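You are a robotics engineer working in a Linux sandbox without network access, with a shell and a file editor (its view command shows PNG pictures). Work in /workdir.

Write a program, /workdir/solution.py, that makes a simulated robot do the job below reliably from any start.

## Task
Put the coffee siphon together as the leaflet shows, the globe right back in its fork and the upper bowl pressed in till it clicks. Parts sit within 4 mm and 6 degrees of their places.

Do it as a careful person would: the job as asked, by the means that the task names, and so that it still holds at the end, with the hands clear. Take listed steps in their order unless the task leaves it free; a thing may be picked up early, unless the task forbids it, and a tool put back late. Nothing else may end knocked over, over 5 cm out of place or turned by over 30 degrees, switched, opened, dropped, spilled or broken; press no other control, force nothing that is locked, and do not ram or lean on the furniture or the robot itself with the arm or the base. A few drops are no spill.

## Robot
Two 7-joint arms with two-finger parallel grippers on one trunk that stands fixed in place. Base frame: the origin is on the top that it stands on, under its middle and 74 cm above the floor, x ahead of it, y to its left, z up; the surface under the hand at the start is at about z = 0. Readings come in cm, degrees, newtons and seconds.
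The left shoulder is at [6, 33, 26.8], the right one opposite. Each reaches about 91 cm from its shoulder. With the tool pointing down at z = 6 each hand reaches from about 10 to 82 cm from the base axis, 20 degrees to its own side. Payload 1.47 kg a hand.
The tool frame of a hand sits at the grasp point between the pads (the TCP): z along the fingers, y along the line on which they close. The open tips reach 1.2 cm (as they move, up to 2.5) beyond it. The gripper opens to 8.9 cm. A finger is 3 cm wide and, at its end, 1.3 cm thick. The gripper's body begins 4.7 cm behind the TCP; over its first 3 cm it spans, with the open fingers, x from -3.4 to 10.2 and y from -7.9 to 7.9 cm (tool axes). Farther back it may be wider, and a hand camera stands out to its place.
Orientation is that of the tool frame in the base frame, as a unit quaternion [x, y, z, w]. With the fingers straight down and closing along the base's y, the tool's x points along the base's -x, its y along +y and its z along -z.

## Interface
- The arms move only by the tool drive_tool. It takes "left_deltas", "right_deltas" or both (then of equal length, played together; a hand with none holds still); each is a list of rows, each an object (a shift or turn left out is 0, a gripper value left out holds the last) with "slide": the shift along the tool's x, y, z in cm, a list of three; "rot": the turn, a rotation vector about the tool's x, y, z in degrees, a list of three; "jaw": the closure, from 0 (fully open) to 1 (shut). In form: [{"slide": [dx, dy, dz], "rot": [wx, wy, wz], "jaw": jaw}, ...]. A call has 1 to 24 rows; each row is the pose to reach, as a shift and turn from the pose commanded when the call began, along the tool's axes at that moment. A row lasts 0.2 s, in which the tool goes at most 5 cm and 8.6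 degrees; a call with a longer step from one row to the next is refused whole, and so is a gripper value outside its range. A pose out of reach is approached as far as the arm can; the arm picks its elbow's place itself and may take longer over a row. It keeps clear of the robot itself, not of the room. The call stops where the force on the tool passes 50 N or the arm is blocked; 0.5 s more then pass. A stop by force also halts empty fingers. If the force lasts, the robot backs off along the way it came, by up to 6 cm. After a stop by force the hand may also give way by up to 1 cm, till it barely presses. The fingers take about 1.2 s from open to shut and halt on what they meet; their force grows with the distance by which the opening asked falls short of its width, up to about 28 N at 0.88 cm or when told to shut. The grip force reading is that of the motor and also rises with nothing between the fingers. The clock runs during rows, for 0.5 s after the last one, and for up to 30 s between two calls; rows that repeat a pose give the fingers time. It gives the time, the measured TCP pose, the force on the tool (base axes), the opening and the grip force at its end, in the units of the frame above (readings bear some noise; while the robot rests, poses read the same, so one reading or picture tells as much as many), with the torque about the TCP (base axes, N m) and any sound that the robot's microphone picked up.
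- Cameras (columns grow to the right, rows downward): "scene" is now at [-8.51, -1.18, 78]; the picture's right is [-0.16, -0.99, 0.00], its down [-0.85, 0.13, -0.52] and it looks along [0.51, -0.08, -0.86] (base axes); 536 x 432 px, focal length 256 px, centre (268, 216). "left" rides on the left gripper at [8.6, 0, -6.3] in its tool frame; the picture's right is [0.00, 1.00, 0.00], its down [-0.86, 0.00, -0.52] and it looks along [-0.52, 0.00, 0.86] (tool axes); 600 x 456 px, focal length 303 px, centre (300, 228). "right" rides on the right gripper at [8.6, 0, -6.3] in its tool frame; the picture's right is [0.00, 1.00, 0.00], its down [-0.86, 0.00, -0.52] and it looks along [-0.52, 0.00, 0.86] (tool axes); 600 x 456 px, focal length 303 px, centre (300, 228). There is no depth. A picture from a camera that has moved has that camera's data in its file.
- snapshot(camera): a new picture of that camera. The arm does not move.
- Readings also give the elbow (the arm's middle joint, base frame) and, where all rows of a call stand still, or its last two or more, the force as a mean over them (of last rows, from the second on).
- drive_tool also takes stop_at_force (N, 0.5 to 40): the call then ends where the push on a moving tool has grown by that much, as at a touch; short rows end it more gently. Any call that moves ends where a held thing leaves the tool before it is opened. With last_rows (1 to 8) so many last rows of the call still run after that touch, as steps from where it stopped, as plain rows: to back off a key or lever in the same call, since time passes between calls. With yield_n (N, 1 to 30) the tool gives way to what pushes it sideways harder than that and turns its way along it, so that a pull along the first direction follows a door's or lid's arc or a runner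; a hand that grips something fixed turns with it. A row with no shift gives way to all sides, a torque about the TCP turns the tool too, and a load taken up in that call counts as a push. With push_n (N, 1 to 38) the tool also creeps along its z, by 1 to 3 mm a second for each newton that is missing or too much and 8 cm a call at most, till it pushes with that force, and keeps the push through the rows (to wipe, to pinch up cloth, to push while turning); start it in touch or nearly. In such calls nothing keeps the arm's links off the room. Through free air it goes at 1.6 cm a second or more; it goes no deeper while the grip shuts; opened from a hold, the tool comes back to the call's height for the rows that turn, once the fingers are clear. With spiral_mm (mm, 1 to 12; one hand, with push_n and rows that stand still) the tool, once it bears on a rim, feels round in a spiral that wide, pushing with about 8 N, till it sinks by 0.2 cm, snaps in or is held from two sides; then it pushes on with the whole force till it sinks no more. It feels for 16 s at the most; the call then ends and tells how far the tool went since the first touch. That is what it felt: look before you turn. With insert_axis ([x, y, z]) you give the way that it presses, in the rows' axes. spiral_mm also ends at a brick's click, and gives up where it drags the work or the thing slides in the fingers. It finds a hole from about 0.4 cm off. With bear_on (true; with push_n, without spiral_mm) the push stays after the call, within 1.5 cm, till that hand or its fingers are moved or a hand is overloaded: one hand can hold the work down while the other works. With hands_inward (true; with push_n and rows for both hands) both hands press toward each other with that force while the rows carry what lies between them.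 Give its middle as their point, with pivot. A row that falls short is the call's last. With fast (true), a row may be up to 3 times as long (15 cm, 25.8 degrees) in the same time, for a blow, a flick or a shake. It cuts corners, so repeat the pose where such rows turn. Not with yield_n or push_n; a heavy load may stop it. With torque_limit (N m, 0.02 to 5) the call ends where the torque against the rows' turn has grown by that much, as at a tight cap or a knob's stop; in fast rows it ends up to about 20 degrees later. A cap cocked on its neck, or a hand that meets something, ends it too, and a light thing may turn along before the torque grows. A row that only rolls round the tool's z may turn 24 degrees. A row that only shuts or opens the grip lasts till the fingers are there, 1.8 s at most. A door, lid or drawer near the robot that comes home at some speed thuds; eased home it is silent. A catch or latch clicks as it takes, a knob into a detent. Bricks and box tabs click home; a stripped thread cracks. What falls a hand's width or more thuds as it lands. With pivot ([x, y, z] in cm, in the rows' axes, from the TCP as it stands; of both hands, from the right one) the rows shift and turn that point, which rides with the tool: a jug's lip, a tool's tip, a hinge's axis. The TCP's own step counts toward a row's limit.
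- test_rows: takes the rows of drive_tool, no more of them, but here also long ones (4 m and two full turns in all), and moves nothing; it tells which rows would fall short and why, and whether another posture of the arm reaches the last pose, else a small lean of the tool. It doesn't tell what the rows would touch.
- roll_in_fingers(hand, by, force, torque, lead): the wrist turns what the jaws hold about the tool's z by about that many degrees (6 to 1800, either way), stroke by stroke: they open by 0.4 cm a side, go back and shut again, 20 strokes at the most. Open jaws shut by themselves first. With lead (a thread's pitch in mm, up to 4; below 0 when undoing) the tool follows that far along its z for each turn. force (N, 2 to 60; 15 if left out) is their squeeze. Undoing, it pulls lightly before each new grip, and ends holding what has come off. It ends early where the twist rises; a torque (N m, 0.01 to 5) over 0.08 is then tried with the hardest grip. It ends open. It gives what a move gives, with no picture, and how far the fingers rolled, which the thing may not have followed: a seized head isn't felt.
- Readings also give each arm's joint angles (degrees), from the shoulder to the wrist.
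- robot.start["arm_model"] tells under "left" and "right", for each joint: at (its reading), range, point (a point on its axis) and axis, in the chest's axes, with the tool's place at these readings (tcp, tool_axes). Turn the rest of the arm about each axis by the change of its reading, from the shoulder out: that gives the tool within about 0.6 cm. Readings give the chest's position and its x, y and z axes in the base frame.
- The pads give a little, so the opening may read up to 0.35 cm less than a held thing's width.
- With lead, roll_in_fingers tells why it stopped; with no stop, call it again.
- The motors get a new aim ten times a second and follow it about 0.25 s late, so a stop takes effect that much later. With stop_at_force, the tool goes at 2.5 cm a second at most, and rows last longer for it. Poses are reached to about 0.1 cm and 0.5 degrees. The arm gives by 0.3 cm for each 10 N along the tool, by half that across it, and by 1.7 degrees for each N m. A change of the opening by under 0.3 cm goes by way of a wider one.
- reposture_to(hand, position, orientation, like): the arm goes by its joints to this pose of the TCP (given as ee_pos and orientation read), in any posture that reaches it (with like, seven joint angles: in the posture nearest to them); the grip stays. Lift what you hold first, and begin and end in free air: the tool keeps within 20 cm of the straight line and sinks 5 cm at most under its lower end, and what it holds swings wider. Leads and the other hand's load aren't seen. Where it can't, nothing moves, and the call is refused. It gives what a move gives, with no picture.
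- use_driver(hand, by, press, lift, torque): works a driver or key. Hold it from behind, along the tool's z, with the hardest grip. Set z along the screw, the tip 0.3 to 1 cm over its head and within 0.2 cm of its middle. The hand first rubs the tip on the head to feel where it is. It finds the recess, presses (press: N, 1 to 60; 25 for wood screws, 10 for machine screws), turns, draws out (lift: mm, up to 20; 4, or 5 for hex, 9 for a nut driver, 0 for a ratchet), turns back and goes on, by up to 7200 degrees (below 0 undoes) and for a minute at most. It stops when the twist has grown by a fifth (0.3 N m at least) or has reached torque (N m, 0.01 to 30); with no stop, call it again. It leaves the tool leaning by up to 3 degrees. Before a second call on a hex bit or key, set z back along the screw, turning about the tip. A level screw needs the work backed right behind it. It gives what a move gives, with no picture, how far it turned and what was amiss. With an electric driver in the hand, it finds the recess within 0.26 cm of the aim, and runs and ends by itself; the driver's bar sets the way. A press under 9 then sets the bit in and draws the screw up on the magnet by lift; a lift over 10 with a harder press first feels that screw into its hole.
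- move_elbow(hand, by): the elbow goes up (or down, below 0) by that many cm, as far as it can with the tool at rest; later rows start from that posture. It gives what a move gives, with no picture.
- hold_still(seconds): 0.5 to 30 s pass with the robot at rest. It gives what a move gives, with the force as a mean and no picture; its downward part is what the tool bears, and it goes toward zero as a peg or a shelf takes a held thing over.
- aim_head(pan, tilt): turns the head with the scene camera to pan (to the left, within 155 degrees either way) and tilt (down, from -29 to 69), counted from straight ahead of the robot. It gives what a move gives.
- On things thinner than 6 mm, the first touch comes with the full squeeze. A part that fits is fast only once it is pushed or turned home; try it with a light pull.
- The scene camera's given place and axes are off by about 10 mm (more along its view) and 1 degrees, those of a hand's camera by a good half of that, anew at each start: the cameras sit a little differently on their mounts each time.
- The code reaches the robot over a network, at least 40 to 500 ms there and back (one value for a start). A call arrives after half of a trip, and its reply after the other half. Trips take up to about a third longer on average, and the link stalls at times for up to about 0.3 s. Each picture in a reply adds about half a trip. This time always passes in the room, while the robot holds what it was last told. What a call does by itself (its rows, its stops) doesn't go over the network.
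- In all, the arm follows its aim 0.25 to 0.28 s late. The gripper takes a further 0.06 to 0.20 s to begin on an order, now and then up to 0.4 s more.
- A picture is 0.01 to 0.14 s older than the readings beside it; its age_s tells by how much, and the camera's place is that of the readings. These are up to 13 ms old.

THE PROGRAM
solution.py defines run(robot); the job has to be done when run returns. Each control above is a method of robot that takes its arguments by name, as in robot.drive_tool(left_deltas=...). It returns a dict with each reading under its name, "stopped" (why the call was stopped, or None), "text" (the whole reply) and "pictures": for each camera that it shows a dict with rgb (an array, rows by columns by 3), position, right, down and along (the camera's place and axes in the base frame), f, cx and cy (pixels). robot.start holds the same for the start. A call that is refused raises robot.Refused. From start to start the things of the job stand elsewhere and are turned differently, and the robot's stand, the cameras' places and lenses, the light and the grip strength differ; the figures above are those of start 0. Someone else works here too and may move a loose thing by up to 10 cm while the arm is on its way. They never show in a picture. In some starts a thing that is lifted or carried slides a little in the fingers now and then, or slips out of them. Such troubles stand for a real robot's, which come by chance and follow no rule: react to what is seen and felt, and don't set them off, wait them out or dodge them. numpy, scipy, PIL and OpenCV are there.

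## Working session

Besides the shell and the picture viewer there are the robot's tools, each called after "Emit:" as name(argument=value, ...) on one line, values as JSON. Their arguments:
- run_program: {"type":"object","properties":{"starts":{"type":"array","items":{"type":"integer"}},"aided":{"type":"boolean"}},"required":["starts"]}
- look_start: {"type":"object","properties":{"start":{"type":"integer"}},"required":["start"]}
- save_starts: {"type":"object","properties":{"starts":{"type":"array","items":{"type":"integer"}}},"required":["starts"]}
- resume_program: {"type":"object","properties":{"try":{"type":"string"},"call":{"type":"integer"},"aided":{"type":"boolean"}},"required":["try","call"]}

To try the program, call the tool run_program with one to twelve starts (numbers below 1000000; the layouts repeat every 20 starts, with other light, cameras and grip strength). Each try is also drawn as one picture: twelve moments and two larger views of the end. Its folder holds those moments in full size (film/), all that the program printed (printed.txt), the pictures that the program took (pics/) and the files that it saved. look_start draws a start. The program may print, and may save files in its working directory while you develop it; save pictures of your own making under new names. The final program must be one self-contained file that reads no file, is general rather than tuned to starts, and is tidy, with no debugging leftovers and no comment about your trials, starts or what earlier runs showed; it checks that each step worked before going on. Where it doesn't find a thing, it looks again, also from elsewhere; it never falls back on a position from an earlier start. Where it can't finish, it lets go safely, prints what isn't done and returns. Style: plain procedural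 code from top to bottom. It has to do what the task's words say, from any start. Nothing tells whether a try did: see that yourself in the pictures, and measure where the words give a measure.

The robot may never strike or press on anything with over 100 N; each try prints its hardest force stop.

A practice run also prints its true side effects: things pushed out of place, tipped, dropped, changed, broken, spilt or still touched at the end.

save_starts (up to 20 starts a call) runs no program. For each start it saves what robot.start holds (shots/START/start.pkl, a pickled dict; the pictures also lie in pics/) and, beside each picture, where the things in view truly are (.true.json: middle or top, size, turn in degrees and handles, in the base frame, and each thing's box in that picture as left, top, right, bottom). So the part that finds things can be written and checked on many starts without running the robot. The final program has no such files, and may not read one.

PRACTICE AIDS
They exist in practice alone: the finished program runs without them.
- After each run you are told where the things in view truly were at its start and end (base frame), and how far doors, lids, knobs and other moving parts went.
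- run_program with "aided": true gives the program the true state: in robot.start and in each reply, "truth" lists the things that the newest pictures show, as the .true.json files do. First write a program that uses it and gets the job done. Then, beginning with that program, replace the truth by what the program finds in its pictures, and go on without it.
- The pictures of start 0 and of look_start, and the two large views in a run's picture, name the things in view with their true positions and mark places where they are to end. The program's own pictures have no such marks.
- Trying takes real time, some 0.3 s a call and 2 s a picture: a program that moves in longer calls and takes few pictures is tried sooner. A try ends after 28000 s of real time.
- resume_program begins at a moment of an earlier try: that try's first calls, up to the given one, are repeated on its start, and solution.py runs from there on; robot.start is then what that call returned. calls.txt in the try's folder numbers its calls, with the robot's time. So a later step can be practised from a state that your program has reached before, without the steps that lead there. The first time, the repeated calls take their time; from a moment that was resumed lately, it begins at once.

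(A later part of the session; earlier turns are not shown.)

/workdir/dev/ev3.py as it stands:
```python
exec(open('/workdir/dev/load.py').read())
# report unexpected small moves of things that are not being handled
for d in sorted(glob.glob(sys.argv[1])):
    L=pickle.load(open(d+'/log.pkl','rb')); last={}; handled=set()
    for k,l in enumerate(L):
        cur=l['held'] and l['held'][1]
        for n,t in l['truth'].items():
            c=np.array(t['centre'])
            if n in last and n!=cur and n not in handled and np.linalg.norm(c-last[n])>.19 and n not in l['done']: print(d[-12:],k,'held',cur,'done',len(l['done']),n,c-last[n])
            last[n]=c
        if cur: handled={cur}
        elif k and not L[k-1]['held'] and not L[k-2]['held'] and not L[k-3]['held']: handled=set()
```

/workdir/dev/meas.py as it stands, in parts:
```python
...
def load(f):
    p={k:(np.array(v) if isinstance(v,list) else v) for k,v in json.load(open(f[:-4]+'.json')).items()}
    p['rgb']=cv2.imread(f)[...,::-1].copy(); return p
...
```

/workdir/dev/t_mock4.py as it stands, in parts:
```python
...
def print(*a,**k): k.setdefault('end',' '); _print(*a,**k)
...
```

Emit:
run_program(starts=[360,361,362,363,364,365,366,367,368,369,370,371], aided=false)

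```text
start 360: the program ran to its end; ended at 856 s after 399 calls; force stops 0; side effects: none; picture: runs/042_start360/film.png
truly, at the start (base frame, cm): siphon stand middle [36.4, -17.7, 8.9], turned 53.0 degrees; spirit burner middle [44.7, -6.9, 2.3], turned 21.0 degrees; glass globe middle [55.6, -23.6, 5.6], turned 129.0 degrees; filter rod middle [24.0, 10.1, 12.1], turned 128.0 degrees; siphon lid middle [46.2, 5.3, 1.6], turned 172.0 degrees; upper bowl middle [24.9, -5.0, 2.8], turned -155.0 degrees; wooden bowl rest middle [26.8, 6.5, 5.2], turned 128.0 degrees; leaflet middle [39.5, -48.3, 13.3], turned 133.0 degrees
truly, at the end (base frame, cm): siphon stand middle [36.4, -17.7, 8.9], turned 53.0 degrees; spirit burner middle [38.0, -18.9, 3.7], turned 33.0 degrees; glass globe middle [37.9, -18.9, 12.5], turned 121.0 degrees; siphon lid middle [37.8, -19.0, 29.0], turned 144.0 degrees; upper bowl middle [37.9, -18.9, 18.4], turned -116.0 degrees; leaflet middle [39.5, -48.3, 13.3], turned 133.0 degrees
The siphon is put together.

start 361: the program ran to its end; ended at 664 s after 362 calls; force stops 0; side effects: none; picture: runs/042_start361/film.png
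truly, at the start (base frame, cm): siphon stand middle [38.5, -21.5, 8.9], turned 65.0 degrees; spirit burner middle [67.1, -32.1, 2.3], turned 18.0 degrees; glass globe middle [55.8, -39.0, 5.6], turned 57.0 degrees; filter rod middle [20.5, 0.2, 12.1], turned 133.0 degrees; siphon lid middle [60.0, -12.9, 1.6], turned -176.0 degrees; upper bowl middle [33.1, -4.4, 2.5], turned -154.0 degrees; leaflet middle [46.2, -59.2, 13.3], turned 133.0 degrees; wooden bowl rest middle [23.6, -3.1, 5.2], turned 133.0 degrees
truly, at the end (base frame, cm): siphon stand middle [38.5, -21.5, 8.9], turned 65.0 degrees; spirit burner middle [40.4, -22.2, 3.7], turned -14.0 degrees; glass globe middle [40.3, -22.3, 12.5], turned 98.0 degrees; siphon lid middle [40.4, -22.3, 29.0], turned 176.0 degrees; upper bowl middle [40.3, -22.3, 18.4], turned -148.0 degrees; leaflet middle [46.2, -59.2, 13.3], turned 133.0 degrees
The siphon is put together.

start 362: the program ran to its end; ended at 1209 s after 558 calls; force stops 0; side effects: none; picture: runs/042_start362/film.png
truly, at the start (base frame, cm): siphon stand middle [33.3, -14.4, 8.9], turned 122.0 degrees; spirit burner middle [62.9, -15.2, 2.3], turned -23.0 degrees; glass globe middle [58.3, -31.6, 5.6], turned -59.0 degrees; filter rod middle [32.7, 17.6, 12.1], turned 100.0 degrees; siphon lid middle [16.7, 10.0, 1.6], turned 85.0 degrees; upper bowl middle [56.8, -2.8, 2.5], turned 35.0 degrees; leaflet middle [44.4, -52.3, 13.3], turned 137.0 degrees; wooden bowl rest middle [33.5, 13.2, 5.2], turned 100.0 degrees
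truly, at the end (base frame, cm): siphon stand middle [33.3, -14.4, 8.9], turned 122.0 degrees; spirit burner middle [35.0, -13.4, 3.7], turned -14.0 degrees; glass globe middle [35.1, -13.3, 12.5], turned -27.0 degrees; siphon lid middle [35.1, -13.2, 29.0], turned 26.0 degrees; upper bowl middle [35.1, -13.3, 18.4], turned -114.0 degrees; leaflet middle [44.4, -52.3, 13.3], turned 137.0 degrees
Trouble: the globe is no longer in the fingers.
Trouble: the lid is no longer in the fingers.
The siphon is put together.

start 363: the program ran to its end; ended at 1339 s after 562 calls; force stops 0; side effects: none; picture: runs/042_start363/film.png
truly, at the start (base frame, cm): siphon stand middle [35.9, -24.0, 8.9], turned -144.0 degrees; spirit burner middle [37.9, -3.2, 2.3], turned -56.0 degrees; glass globe middle [53.1, -31.2, 5.6], turned -174.0 degrees; filter rod middle [23.8, 13.8, 12.1], turned 123.0 degrees; siphon lid middle [49.6, -18.5, 1.6], turned 59.0 degrees; upper bowl middle [33.6, -0.8, 2.5], turned -34.0 degrees; leaflet middle [39.1, -55.4, 13.3], turned 133.0 degrees; wooden bowl rest middle [26.2, 10.1, 5.2], turned 123.0 degrees
truly, at the end (base frame, cm): siphon stand middle [35.9, -24.0, 8.9], turned -144.0 degrees; spirit burner middle [34.7, -22.3, 3.7], turned 16.0 degrees; glass globe middle [34.8, -22.4, 12.5], turned -147.0 degrees; siphon lid middle [34.8, -22.4, 29.0], turned 87.0 degrees; upper bowl middle [34.8, -22.4, 18.4], turned 123.0 degrees; leaflet middle [39.1, -55.4, 13.3], turned 133.0 degrees
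Trouble: the rod is no longer in the fingers.
Trouble: the lid is no longer in the fingers.
The siphon is put together.

start 364: the program ran to its end; ended at 927 s after 448 calls; force stops 0; side effects: none; picture: runs/042_start364/film.png
truly, at the start (base frame, cm): siphon stand middle [34.7, -14.9, 8.9], turned 115.0 degrees; spirit burner middle [64.6, -27.0, 2.3], turned -76.0 degrees; glass globe middle [56.1, -16.7, 5.6], turned -74.0 degrees; filter rod middle [26.4, 7.0, 12.1], turned 111.0 degrees; siphon lid middle [50.2, -5.5, 1.6], turned -142.0 degrees; upper bowl middle [22.8, -5.8, 2.5], turned -168.0 degrees; leaflet middle [46.0, -56.8, 13.3], turned 124.0 degrees; wooden bowl rest middle [28.0, 2.8, 5.2], turned 111.0 degrees
truly, at the end (base frame, cm): siphon stand middle [34.6, -14.9, 8.9], turned 115.0 degrees; spirit burner middle [36.4, -14.0, 3.7], turned -58.0 degrees; glass globe middle [36.4, -14.0, 12.5], turned -80.0 degrees; siphon lid middle [36.3, -14.0, 29.0], turned -163.0 degrees; upper bowl middle [36.4, -14.0, 18.4], turned -150.0 degrees; leaflet middle [46.0, -56.8, 13.3], turned 124.0 degrees
Trouble: the bowl is not where it was.
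The siphon is put together.

start 365: the program ran to its end; ended at 868 s after 420 calls; force stops 0; side effects: none; picture: runs/042_start365/film.png
truly, at the start (base frame, cm): siphon stand middle [36.1, -18.5, 8.9], turned 134.0 degrees; spirit burner middle [48.4, -28.6, 2.3], turned -76.0 degrees; glass globe middle [58.2, -20.8, 5.6], turned -48.0 degrees; filter rod middle [18.1, 3.1, 12.1], turned 145.0 degrees; siphon lid middle [43.6, 0.8, 1.6], turned 9.0 degrees; upper bowl middle [28.7, -6.8, 2.5], turned -40.0 degrees; leaflet middle [44.3, -52.6, 13.3], turned 132.0 degrees; wooden bowl rest middle [21.7, 0.6, 5.2], turned 145.0 degrees
truly, at the end (base frame, cm): siphon stand middle [36.1, -18.5, 8.9], turned 134.0 degrees; spirit burner middle [37.6, -17.1, 3.7], turned -82.0 degrees; glass globe middle [37.6, -17.0, 12.5], turned -46.0 degrees; siphon lid middle [37.6, -17.0, 29.0], turned -4.0 degrees; upper bowl middle [37.6, -17.0, 18.4], turned -29.0 degrees; leaflet middle [44.3, -52.6, 13.3], turned 132.0 degrees
Trouble: the burner is no longer in the fingers.
The siphon is put together.

start 366: the program ran to its end; ended at 892 s after 395 calls; force stops 0; side effects: none; picture: runs/042_start366/film.png
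truly, at the start (base frame, cm): siphon stand middle [22.3, -10.8, 8.9], turned 43.0 degrees; spirit burner middle [42.0, -15.9, 2.3], turned -124.0 degrees; glass globe middle [47.5, -24.1, 5.6], turned 114.0 degrees; filter rod middle [8.6, 9.6, 12.1], turned 134.0 degrees; siphon lid middle [26.2, 10.3, 1.6], turned -106.0 degrees; upper bowl middle [38.5, -1.2, 2.5], turned -49.0 degrees; leaflet middle [41.3, -53.1, 13.3], turned 147.0 degrees; wooden bowl rest middle [11.7, 6.3, 5.2], turned 134.0 degrees
truly, at the end (base frame, cm): siphon stand middle [22.3, -10.8, 8.9], turned 43.0 degrees; spirit burner middle [23.7, -12.2, 3.7], turned 155.0 degrees; glass globe middle [23.7, -12.2, 12.5], turned 146.0 degrees; siphon lid middle [23.7, -12.3, 29.0], turned -136.0 degrees; upper bowl middle [23.7, -12.2, 18.4], turned -119.0 degrees; leaflet middle [41.3, -53.1, 13.3], turned 147.0 degrees
Trouble: the leaflet is not where it was.
The siphon is put together.

start 367: the program ran to its end; ended at 938 s after 472 calls; force stops 0; side effects: none; picture: runs/042_start367/film.png
truly, at the start (base frame, cm): siphon stand middle [6.2, -12.5, 8.9], turned 88.0 degrees; spirit burner middle [7.1, 19.9, 2.3], turned 50.0 degrees; glass globe middle [23.9, 4.9, 5.6], turned -122.0 degrees; filter rod middle [28.2, -31.4, 12.1], turned -69.0 degrees; siphon lid middle [7.9, 8.9, 1.6], turned 170.0 degrees; upper bowl middle [25.3, -7.9, 2.5], turned -129.0 degrees; wooden bowl rest middle [26.6, -27.2, 5.2], turned -69.0 degrees; leaflet middle [48.7, 14.0, 13.3], turned -95.0 degrees
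truly, at the end (base frame, cm): siphon stand middle [6.2, -12.5, 8.9], turned 88.0 degrees; spirit burner middle [8.2, -12.5, 3.7], turned 78.0 degrees; glass globe middle [8.2, -12.5, 12.5], turned -99.0 degrees; siphon lid middle [8.2, -12.5, 29.0], turned 149.0 degrees; upper bowl middle [8.2, -12.5, 18.4], turned -93.0 degrees
Trouble: the burner is not where it was.
The siphon is put together.

start 368: the program ran to its end; ended at 1112 s after 517 calls; force stops 0; side effects: none; picture: runs/042_start368/film.png
truly, at the start (base frame, cm): siphon stand middle [34.5, -13.4, 8.9], turned 15.0 degrees; spirit burner middle [60.8, -10.5, 2.3], turned -169.0 degrees; glass globe middle [48.7, -28.3, 5.6], turned 116.0 degrees; filter rod middle [16.9, 15.5, 12.1], turned 162.0 degrees; siphon lid middle [43.8, 10.1, 1.6], turned -56.0 degrees; upper bowl middle [22.0, 6.9, 2.7], turned -28.0 degrees; wooden bowl rest middle [21.2, 14.1, 5.2], turned 162.0 degrees; leaflet middle [38.9, -53.0, 13.3], turned 126.0 degrees
truly, at the end (base frame, cm): siphon stand middle [34.8, -4.8, 8.9], turned 9.0 degrees; spirit burner middle [35.2, -6.7, 3.7], turned 138.0 degrees; glass globe middle [35.1, -6.7, 12.5], turned 135.0 degrees; siphon lid middle [35.1, -6.7, 29.0], turned -86.0 degrees; upper bowl middle [35.1, -6.7, 18.4], turned -38.0 degrees; leaflet middle [38.9, -53.0, 13.3], turned 126.0 degrees
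Trouble: the stand is not where it was.
Trouble: there is no way to carry the burner on.
The siphon is put together.

start 369: the program ran to its end; ended at 706 s after 370 calls; force stops 0; side effects: none; picture: runs/042_start369/film.png
truly, at the start (base frame, cm): siphon stand middle [39.2, -18.0, 8.9], turned -138.0 degrees; spirit burner middle [56.7, -7.4, 2.3], turned 84.0 degrees; glass globe middle [62.1, -22.5, 5.6], turned 45.0 degrees; filter rod middle [16.9, 3.3, 12.1], turned 147.0 degrees; siphon lid middle [47.8, 4.1, 1.6], turned -124.0 degrees; upper bowl middle [25.1, 5.4, 2.7], turned 104.0 degrees; leaflet middle [48.2, -58.9, 13.3], turned 121.0 degrees; wooden bowl rest middle [20.6, 0.8, 5.2], turned 147.0 degrees
truly, at the end (base frame, cm): siphon stand middle [39.2, -18.0, 8.9], turned -138.0 degrees; spirit burner middle [37.8, -16.5, 3.7], turned 56.0 degrees; glass globe middle [37.8, -16.5, 12.5], turned 67.0 degrees; siphon lid middle [37.8, -16.5, 29.0], turned -144.0 degrees; upper bowl middle [37.8, -16.5, 18.4], turned -109.0 degrees; leaflet middle [48.2, -58.9, 13.3], turned 121.0 degrees
The siphon is put together.

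start 370: the program ran to its end; ended at 1158 s after 495 calls; force stops 0; side effects: none; picture: runs/042_start370/film.png
truly, at the start (base frame, cm): siphon stand middle [56.5, -8.7, 8.9], turned -136.0 degrees; spirit burner middle [42.1, 11.4, 2.3], turned 39.0 degrees; glass globe middle [47.2, -29.5, 5.6], turned -42.0 degrees; filter rod middle [23.9, -7.1, 12.1], turned 153.0 degrees; siphon lid middle [33.7, 2.7, 1.6], turned -75.0 degrees; upper bowl middle [44.8, -17.2, 2.5], turned 59.0 degrees; wooden bowl rest middle [27.9, -9.2, 5.2], turned 153.0 degrees; leaflet middle [40.5, -50.5, 13.3], turned 129.0 degrees
truly, at the end (base frame, cm): siphon stand middle [56.5, -8.7, 8.9], turned -136.0 degrees; spirit burner middle [55.1, -7.2, 3.7], turned 70.0 degrees; glass globe middle [55.1, -7.3, 12.5], turned -13.0 degrees; siphon lid middle [55.2, -7.3, 29.0], turned -109.0 degrees; upper bowl middle [55.1, -7.3, 18.4], turned 146.0 degrees; leaflet middle [40.5, -50.5, 13.3], turned 129.0 degrees
Trouble: the burner is not where it was.
Trouble: the lid is not where it was.
The siphon is put together.

start 371: the program ran to its end; ended at 831 s after 420 calls; force stops 0; side effects: none; picture: runs/042_start371/film.png
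truly, at the start (base frame, cm): siphon stand middle [42.1, 8.8, 8.9], turned 26.0 degrees; spirit burner middle [64.4, -16.5, 2.3], turned -27.0 degrees; glass globe middle [48.7, -15.8, 5.6], turned 1.0 degrees; filter rod middle [25.4, 2.0, 12.1], turned 142.0 degrees; siphon lid middle [60.9, -7.1, 1.6], turned -104.0 degrees; upper bowl middle [20.8, -6.9, 2.5], turned -132.0 degrees; wooden bowl rest middle [28.9, -0.8, 5.2], turned 142.0 degrees; leaflet middle [41.3, -56.1, 13.3], turned 149.0 degrees
truly, at the end (base frame, cm): siphon stand middle [42.1, 8.8, 8.9], turned 26.0 degrees; spirit burner middle [42.9, 6.9, 3.7], turned -164.0 degrees; glass globe middle [42.9, 7.1, 12.5], turned 15.0 degrees; siphon lid middle [43.0, 7.0, 29.0], turned -97.0 degrees; upper bowl middle [42.9, 7.1, 18.4], turned -8.0 degrees; leaflet middle [41.3, -56.1, 13.3], turned 149.0 degrees
The siphon is put together.
```

```bash
cd /workdir && export OMP_NUM_THREADS=1 OPENBLAS_NUM_THREADS=1; cat dev/ev.py | head -60; python3 dev/ev.py end runs/042_* 2>&1 | tail -30; python3 dev/ev3.py 'runs/042_*' 2>&1 | tail -30; cat dev/endview.py; ls runs/042_start368 runs/042_start368/film
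```

```text
# truth offsets over time from log.pkl
exec(open('/workdir/dev/load.py').read())
def offs(tr):
    if 'stand' not in tr: return ''
    s=tr['stand']; F=shift(*s['centre'][:2])@turn(z=s['yaw']-90)@shift(2.0); out=f"st{s['centre'][:2]}{s['yaw']:.0f} "
    for n,z in zip(PARTS,(3.7,12.5,18.4,20.6,29.0)):
        if n in tr:
            d=apply(inverse(F),np.array([tr[n]['centre']]))[0]-[0,0,z]
            if np.linalg.norm(d)<3: out+=f"{n}({d[0]:+.2f},{d[1]:+.2f},{d[2]:+.1f},{tr[n]['tilt']}) "
    return out
if __name__=='__main__':
  for d in sys.argv[2:]:
    L=pickle.load(open(d+'/log.pkl','rb')); last=None
    for k,l in enumerate(L):
        o=offs(l['truth'])
        if sys.argv[1]=='all' and o!=last: print(k,l['held'] and l['held'][1],o)
        last=o
    print(d[-12:],o)
Traceback (most recent call last):
  File "/workdir/dev/ev.py", line 13, in <module>
    L=pickle.load(open(d+'/log.pkl','rb')); last=None
                  ~~~~^^^^^^^^^^^^^^^^^^^
FileNotFoundError: [Errno 2] No such file or directory: 'runs/042_start360/log.pkl'
Traceback (most recent call last):
  File "/workdir/dev/ev3.py", line 4, in <module>
    L=pickle.load(open(d+'/log.pkl','rb')); last={}; handled=set()
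                  ~~~~^^^^^^^^^^^^^^^^^^^
FileNotFoundError: [Errno 2] No such file or directory: 'runs/042_start360/log.pkl'
import sys,glob,json,cv2,numpy as np,re
C=eval(sys.argv[2]); tiles=[]
for d in sorted(glob.glob(sys.argv[1])):
    s=int(d.split('start')[1]); c=np.array(C[s]); best=None
    for f in sorted(glob.glob(d+'/pics/*.json'))[-4:]:
        j=json.load(open(f))
        if 'scene' in f: continue
        p=np.array(j['position']);R=np.array([j['right'],j['down'],j['along']])
        pts=np.array([[*c,z] for z in (0,32)]); q=(pts-p)@R.T; uv=q[:,:2]/q[:,2:]*j['f']+[j['cx'],j['cy']]
        L=np.linalg.norm(uv[0]-uv[1])
        if (q[:,2]>0).all() and (uv>-20).all() and (uv<[620,476]).all() and (not best or L>best[0]): best=(L,f,uv)
    L,f,uv=best; im=cv2.imread(f[:-4]+'png')
    v=(uv[1]-uv[0])/L; n=np.array([-v[1],v[0]]); H,W=480,240; k=L/(H-40)
    o=uv[1]+v*20*k-n*k*W/2; M=np.c_[n*k,-v*k,o]
    t=cv2.warpAffine(im,M,(W,H),flags=cv2.INTER_CUBIC|cv2.WARP_INVERSE_MAP); t=np.clip(t*1.3,0,255).astype('uint8')
    cv2.putText(t,str(s),(5,20),0,.6,(0,255,255),2); tiles.append(t)
while len(tiles)%6: tiles.append(0*tiles[0])
cv2.imwrite('/tmp/v.png',np.vstack([np.hstack(tiles[i:i+6]) for i in range(0,len(tiles),6)]))
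runs/042_start368:
calls.txt
film
film.png
pics
printed.txt
solution.py

runs/042_start368/film:
00_0s.png
01_125s.png
02_212s.png
03_431s.png
04_574s.png
05_678s.png
06_811s.png
07_879s.png
08_956s.png
09_1006s.png
10_1072s.png
11_1112s.png
```

```bash
cd /workdir && cp solution.py dev/clean_042.py && cat > /tmp/e.py <<'E'
import numpy as np
D={360:((36.4,-17.7,53),(38.0,-18.9),(37.9,-18.9),(37.9,-18.9),(37.8,-19.0)),
361:((38.5,-21.5,65),(40.4,-22.2),(40.3,-22.3),(40.3,-22.3),(40.4,-22.3)),
362:((33.3,-14.4,122),(35.0,-13.4),(35.1,-13.3),(35.1,-13.3),(35.1,-13.2)),
363:((35.9,-24.0,-144),(34.7,-22.3),(34.8,-22.4),(34.8,-22.4),(34.8,-22.4)),
364:((34.6,-14.9,115),(36.4,-14.0),(36.4,-14.0),(36.4,-14.0),(36.3,-14.0)),
365:((36.1,-18.5,134),(37.6,-17.1),(37.6,-17.0),(37.6,-17.0),(37.6,-17.0)),
366:((22.3,-10.8,43),(23.7,-12.2),(23.7,-12.2),(23.7,-12.2),(23.7,-12.3)),
367:((6.2,-12.5,88),(8.2,-12.5),(8.2,-12.5),(8.2,-12.5),(8.2,-12.5)),
368:((34.8,-4.8,9),(35.2,-6.7),(35.1,-6.7),(35.1,-6.7),(35.1,-6.7)),
369:((39.2,-18.0,-138),(37.8,-16.5),(37.8,-16.5),(37.8,-16.5),(37.8,-16.5)),
370:((56.5,-8.7,-136),(55.1,-7.2),(55.1,-7.3),(55.1,-7.3),(55.2,-7.3)),
371:((42.1,8.8,26),(42.9,6.9),(42.9,7.1),(42.9,7.1),(43.0,7.0))}
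C={}
for s,(st,*p) in D.items():
    a=np.radians(st[2]-90); c=np.array(st[:2])+2*np.array([np.cos(a),np.sin(a)])
    print(s,np.round(np.linalg.norm(np.array(p)-c,axis=1),2)); C[s]=p[2]
open('/tmp/C.txt','w').write(repr(C))
E
python3 /tmp/e.py; python3 dev/endview.py 'runs/042_*' "$(cat /tmp/C.txt)"; grep -h -i -E "thud|heard|crack|stopp" runs/042_*/calls.txt | cut -c1-160 | head -40
```

```text
360 [0.   0.1  0.1  0.22]
361 [0.17 0.05 0.05 0.1 ]
362 [0.06 0.11 0.11 0.17]
363 [0.09 0.08 0.08 0.08]
364 [0.06 0.06 0.06 0.13]
365 [0.06 0.13 0.13 0.13]
366 [0.07 0.07 0.07 0.05]
367 [0.07 0.07 0.07 0.07]
368 [0.12 0.08 0.08 0.08]
369 [0.06 0.06 0.06 0.06]
370 [0.06 0.04 0.04 0.1 ]
371 [0.13 0.12 0.12 0.02]
```

View /tmp/v.png

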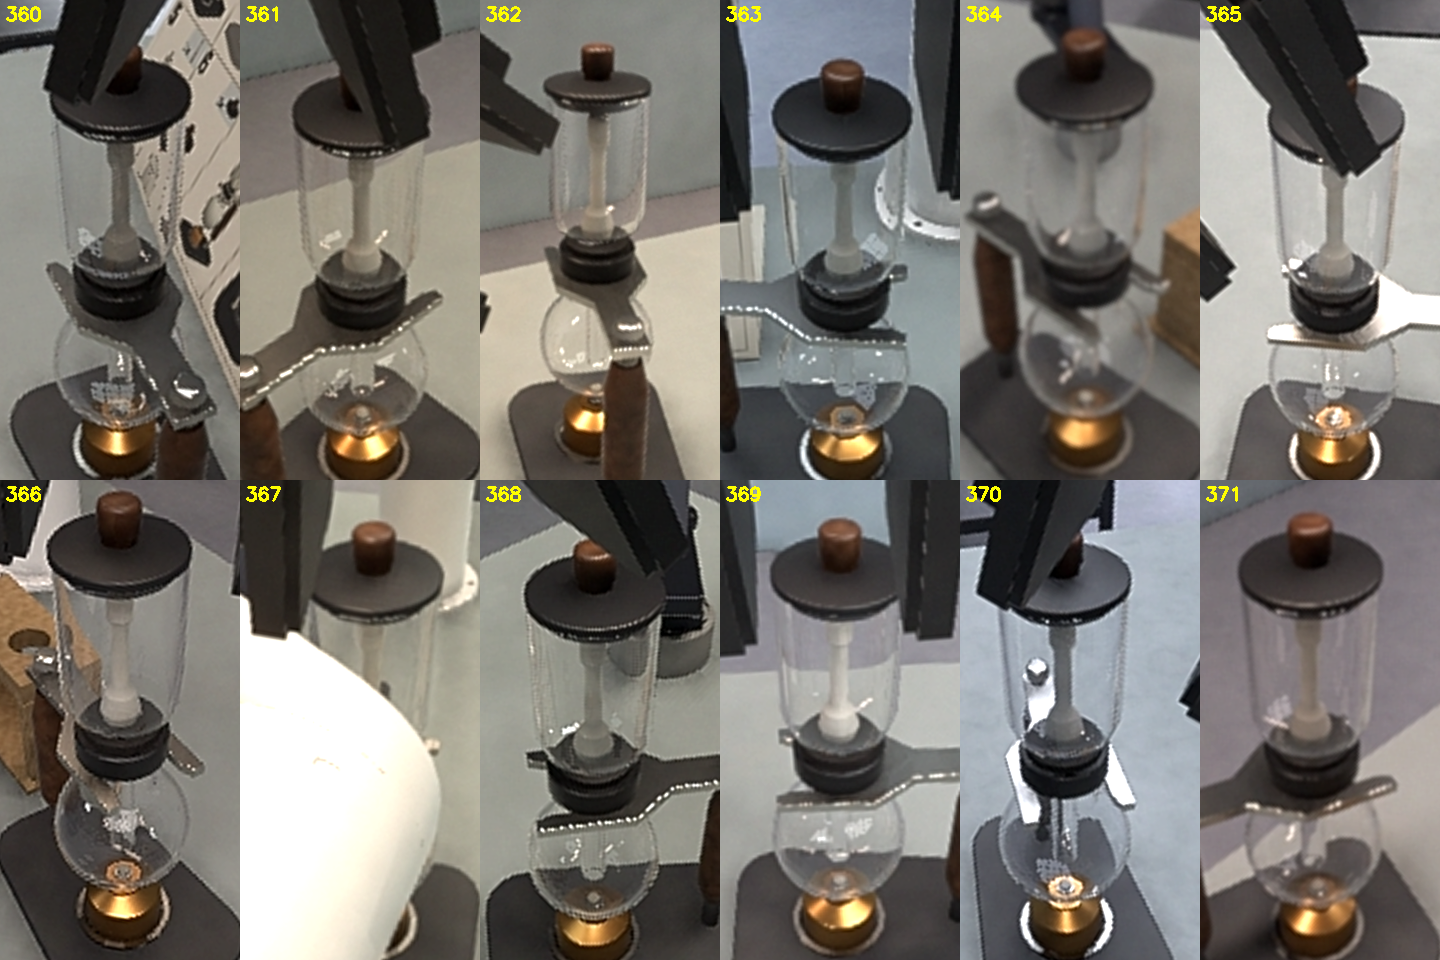

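```bash
cd /workdir && ls runs/042_start367/pics | grep png | tail -12; python3 - <<'E'
import glob,cv2,numpy as np
f=[x for x in sorted(glob.glob('runs/042_start367/pics/*.png')) if 'scene' not in x][-6:]
ims=[cv2.resize(cv2.imread(x),(480,365)) for x in f]
cv2.imwrite('/tmp/w.png',np.vstack([np.hstack(ims[:3]),np.hstack(ims[3:])]))
E
head -c 2500 runs/042_start368/calls.txt; echo; cat runs/042_start368/printed.txt
```

```text
459_left.png
467_right.png
469_left.png
479_right.png
481_left.png
484_scene.png
489_scene.png
492_scene.png
495_right.png
497_scene.png
500_right.png
502_scene.png
1 3.8 s drive_tool
2 4.8 s drive_tool
3 8.5 s drive_tool
4 9.4 s drive_tool
5 15.8 s drive_tool
6 18.9 s drive_tool
7 21.8 s reposture_to
8 25.8 s drive_tool
9 27.1 s aim_head
10 28.4 s hold_still
11 28.6 s snapshot
12 30.0 s hold_still
13 30.2 s snapshot
14 31.6 s hold_still
15 31.9 s snapshot
16 38.1 s drive_tool
17 39.4 s hold_still
18 39.6 s snapshot
19 44.0 s drive_tool
20 45.2 s hold_still
21 45.4 s snapshot
22 48.7 s drive_tool
23 50.7 s reposture_to
24 53.0 s drive_tool
25 54.3 s hold_still
26 54.5 s snapshot
27 61.0 s drive_tool
28 66.2 s drive_tool
29 67.4 s hold_still
30 67.6 s snapshot
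31 72.1 s drive_tool
32 73.4 s hold_still
33 73.6 s snapshot
34 79.5 s drive_tool
35 80.7 s hold_still
36 81.0 s snapshot
37 86.6 s drive_tool
38 117.3 s hold_still
39 117.6 s snapshot
40 119.6 s drive_tool
41 125.2 s drive_tool
42 128.0 s drive_tool
43 129.2 s hold_still
44 129.4 s snapshot
45 131.9 s drive_tool
46 133.2 s hold_still
47 133.4 s snapshot
48 135.9 s drive_tool
49 138.0 s drive_tool
50 142.5 s drive_tool
51 144.5 s hold_still
52 144.7 s snapshot
53 149.4 s drive_tool
54 150.7 s hold_still
55 150.9 s snapshot
56 152.9 s hold_still
57 153.1 s snapshot
58 159.0 s drive_tool
59 160.3 s hold_still
60 160.5 s snapshot
61 161.2 s snapshot
62 161.6 s snapshot
63 161.9 s snapshot
64 168.4 s drive_tool
65 170.5 s drive_tool
66 174.6 s drive_tool
67 176.1 s drive_tool
68 180.9 s drive_tool
69 182.2 s aim_head
70 183.4 s hold_still
71 183.6 s snapshot
72 184.9 s hold_still
73 185.1 s snapshot
74 186.5 s hold_still
75 186.7 s snapshot
76 192.3 s drive_tool
77 193.5 s hold_still
78 193.7 s snapshot
79 198.9 s drive_tool
80 200.1 s hold_still
81 200.3 s snapshot
82 205.7 s drive_tool
83 211.8 s hold_still
84 212.0 s snapshot
85 217.7 s drive_tool
86 219.0 s hold_still
87 219.2 s snapshot
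88 221.2 s hold_still
89 221.5 s snapshot
90 227.6 s drive_tool
91 228.8 s hold_still
92 229.0 s snapshot
93 230.7 s hold_still
94 230.9 s snapshot
95 240.4 s drive_tool
96 246.0 s drive_tool
97 251.5 s drive_tool
98 256.1 s drive_tool
99 257.3 s hold_still
100 257.5 s snapshot
101 261.9 s hold_still
102 262.1 s snapshot
103 266.4 s drive_tool
104 270.0 s drive_tool
105 272.1 s reposture_to
106 275.8 s drive_tool
107 280.9 s drive_tool
108 282.9 s drive_tool
109 288.2 s drive_tool
110 289.1 s drive_tool
111 290.3 s aim_head
112 291.6 s hold_still
113 291.8 s snapshot
114 293.1 s hold_still
115 293.3 s snapshot
116 294.6 s hold_still
117 294.9 s snapshot
118 299.6 s drive_tool
119
Trouble: the stand is not where it was.
Trouble: there is no way to carry the burner on.
The siphon is put together.
```

View /tmp/w.png

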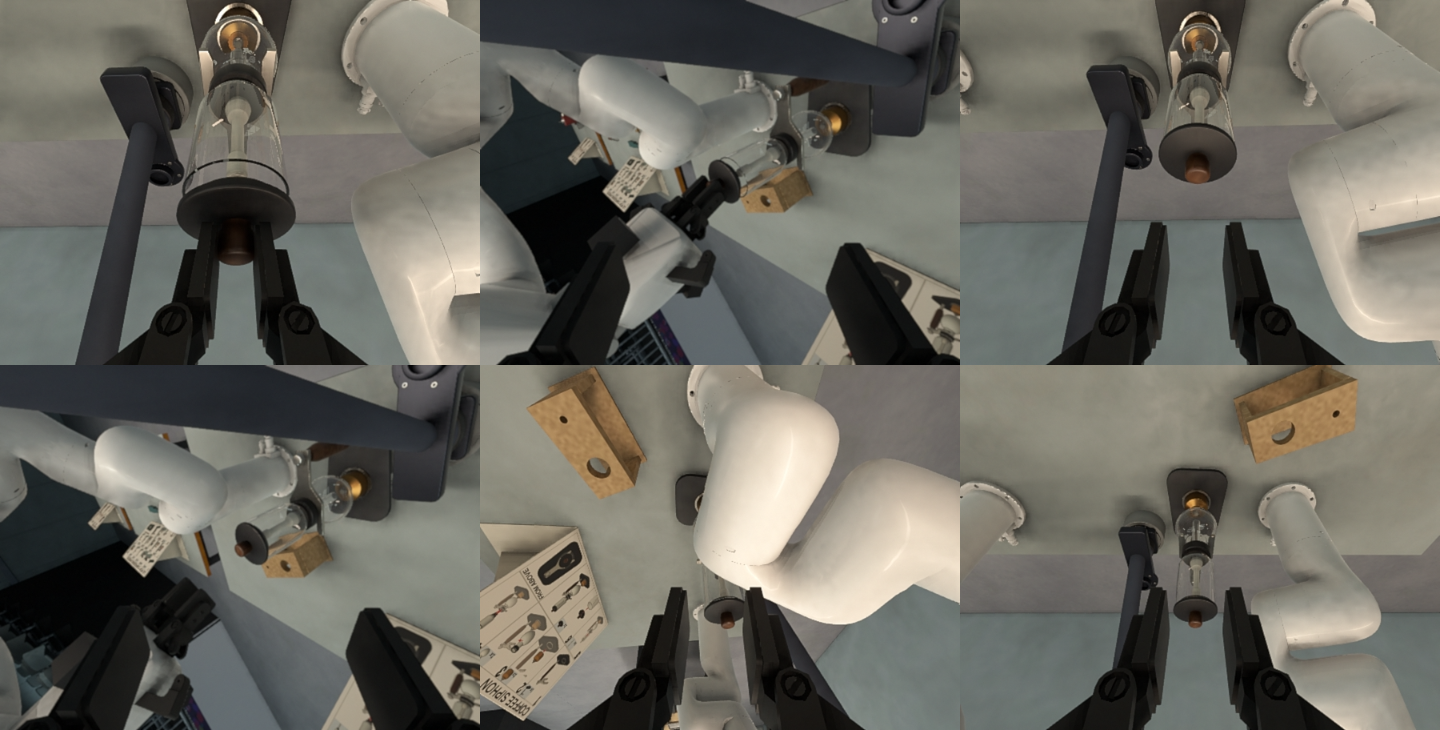

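View /workdir/runs/042_start368/film.png

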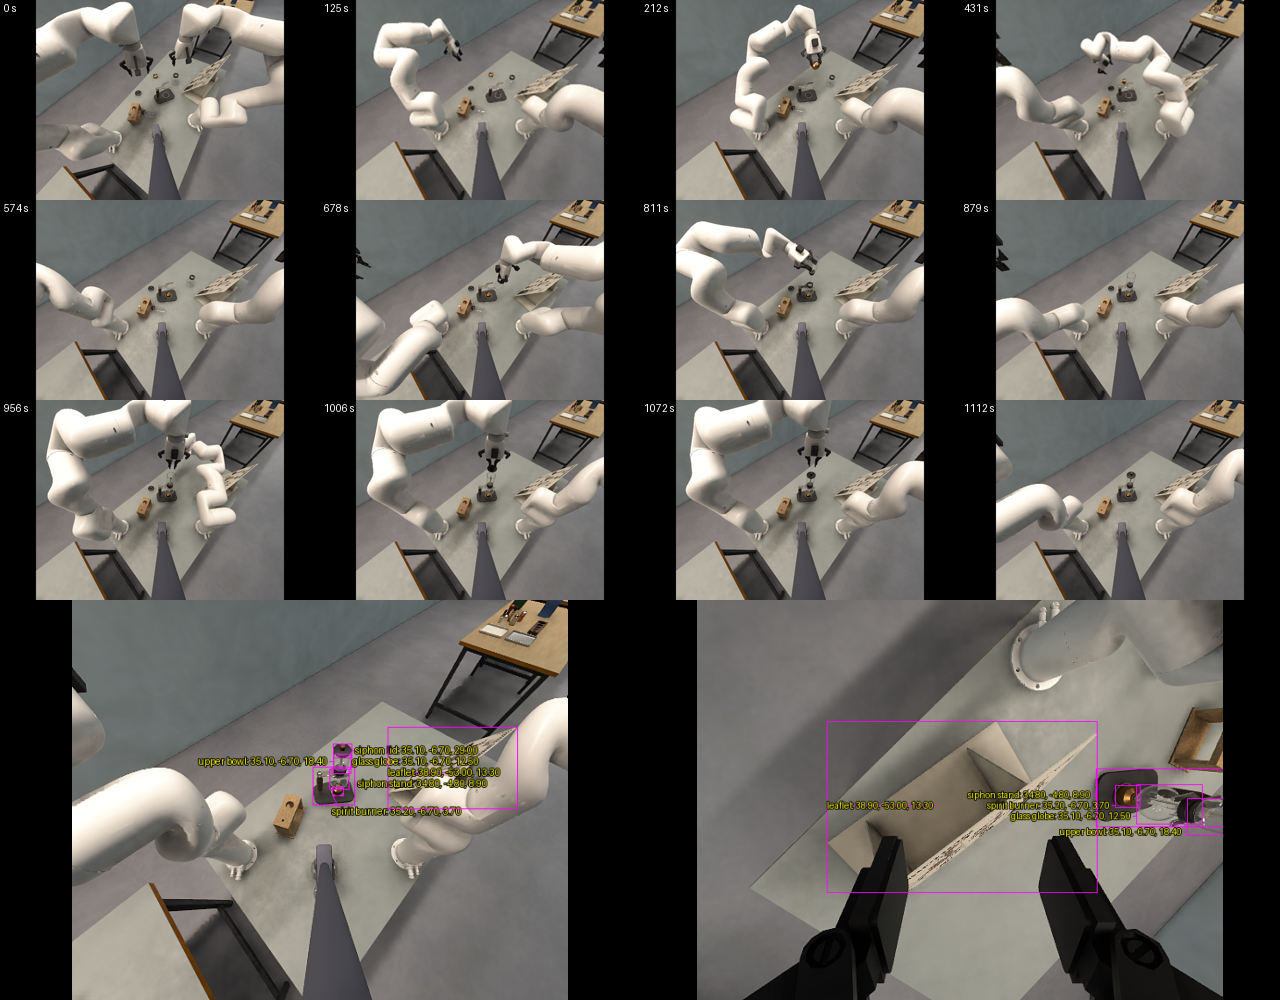

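```bash
cd /workdir && python3 - <<'E'
import glob,cv2,json,numpy as np
fs=[x for x in sorted(glob.glob('runs/042_start368/pics/*.png'))]
for x in fs[:26]:
    j=json.load(open(x[:-3]+'json')); print(x[-16:],np.round(j['position'],0))
f=[x for x in fs if 'scene' in x][3:11]
ims=[]
for x in f:
    im=cv2.imread(x)[60:360,90:440].copy(); cv2.putText(im,x.split('/')[-1][:3],(5,20),0,.6,(0,255,255),2); ims.append(im)
cv2.imwrite('/tmp/w.png',np.vstack([np.hstack(ims[:4]),np.hstack(ims[4:])]))
E
```

```text
ics/000_left.png [23.  3. 44.]
cs/000_right.png [ 30. -25.  40.]
cs/000_scene.png [-9. -2. 78.]
cs/015_scene.png [-9. -0. 78.]
ics/017_left.png [23. 63. 55.]
cs/019_right.png [ 23. -63.  54.]
ics/023_left.png [40. 10. 52.]
ics/027_left.png [48. 30. 53.]
ics/033_left.png [35. 13. 51.]
cs/039_right.png [ 40. -10.  52.]
cs/043_right.png [ 48. -30.  53.]
cs/047_right.png [ 35. -13.  51.]
cs/052_scene.png [-9. -0. 78.]
ics/058_left.png [64.  6.  8.]
ics/062_left.png [63.  3.  5.]
cs/068_scene.png [-9. -0. 78.]
ics/071_left.png [ 52. -11.   8.]
cs/074_scene.png [-9. -0. 78.]
cs/077_right.png [ 30. -29.  23.]
cs/078_scene.png [-9. -0. 78.]
ics/079_left.png [ 52. -11.   8.]
cs/080_right.png [ 30. -29.  23.]
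cs/090_scene.png [-9. -0. 78.]
ics/092_left.png [51. -7. 32.]
cs/094_right.png [ 23. -63.  54.]
cs/098_right.png [ 45. -33.  52.]
```

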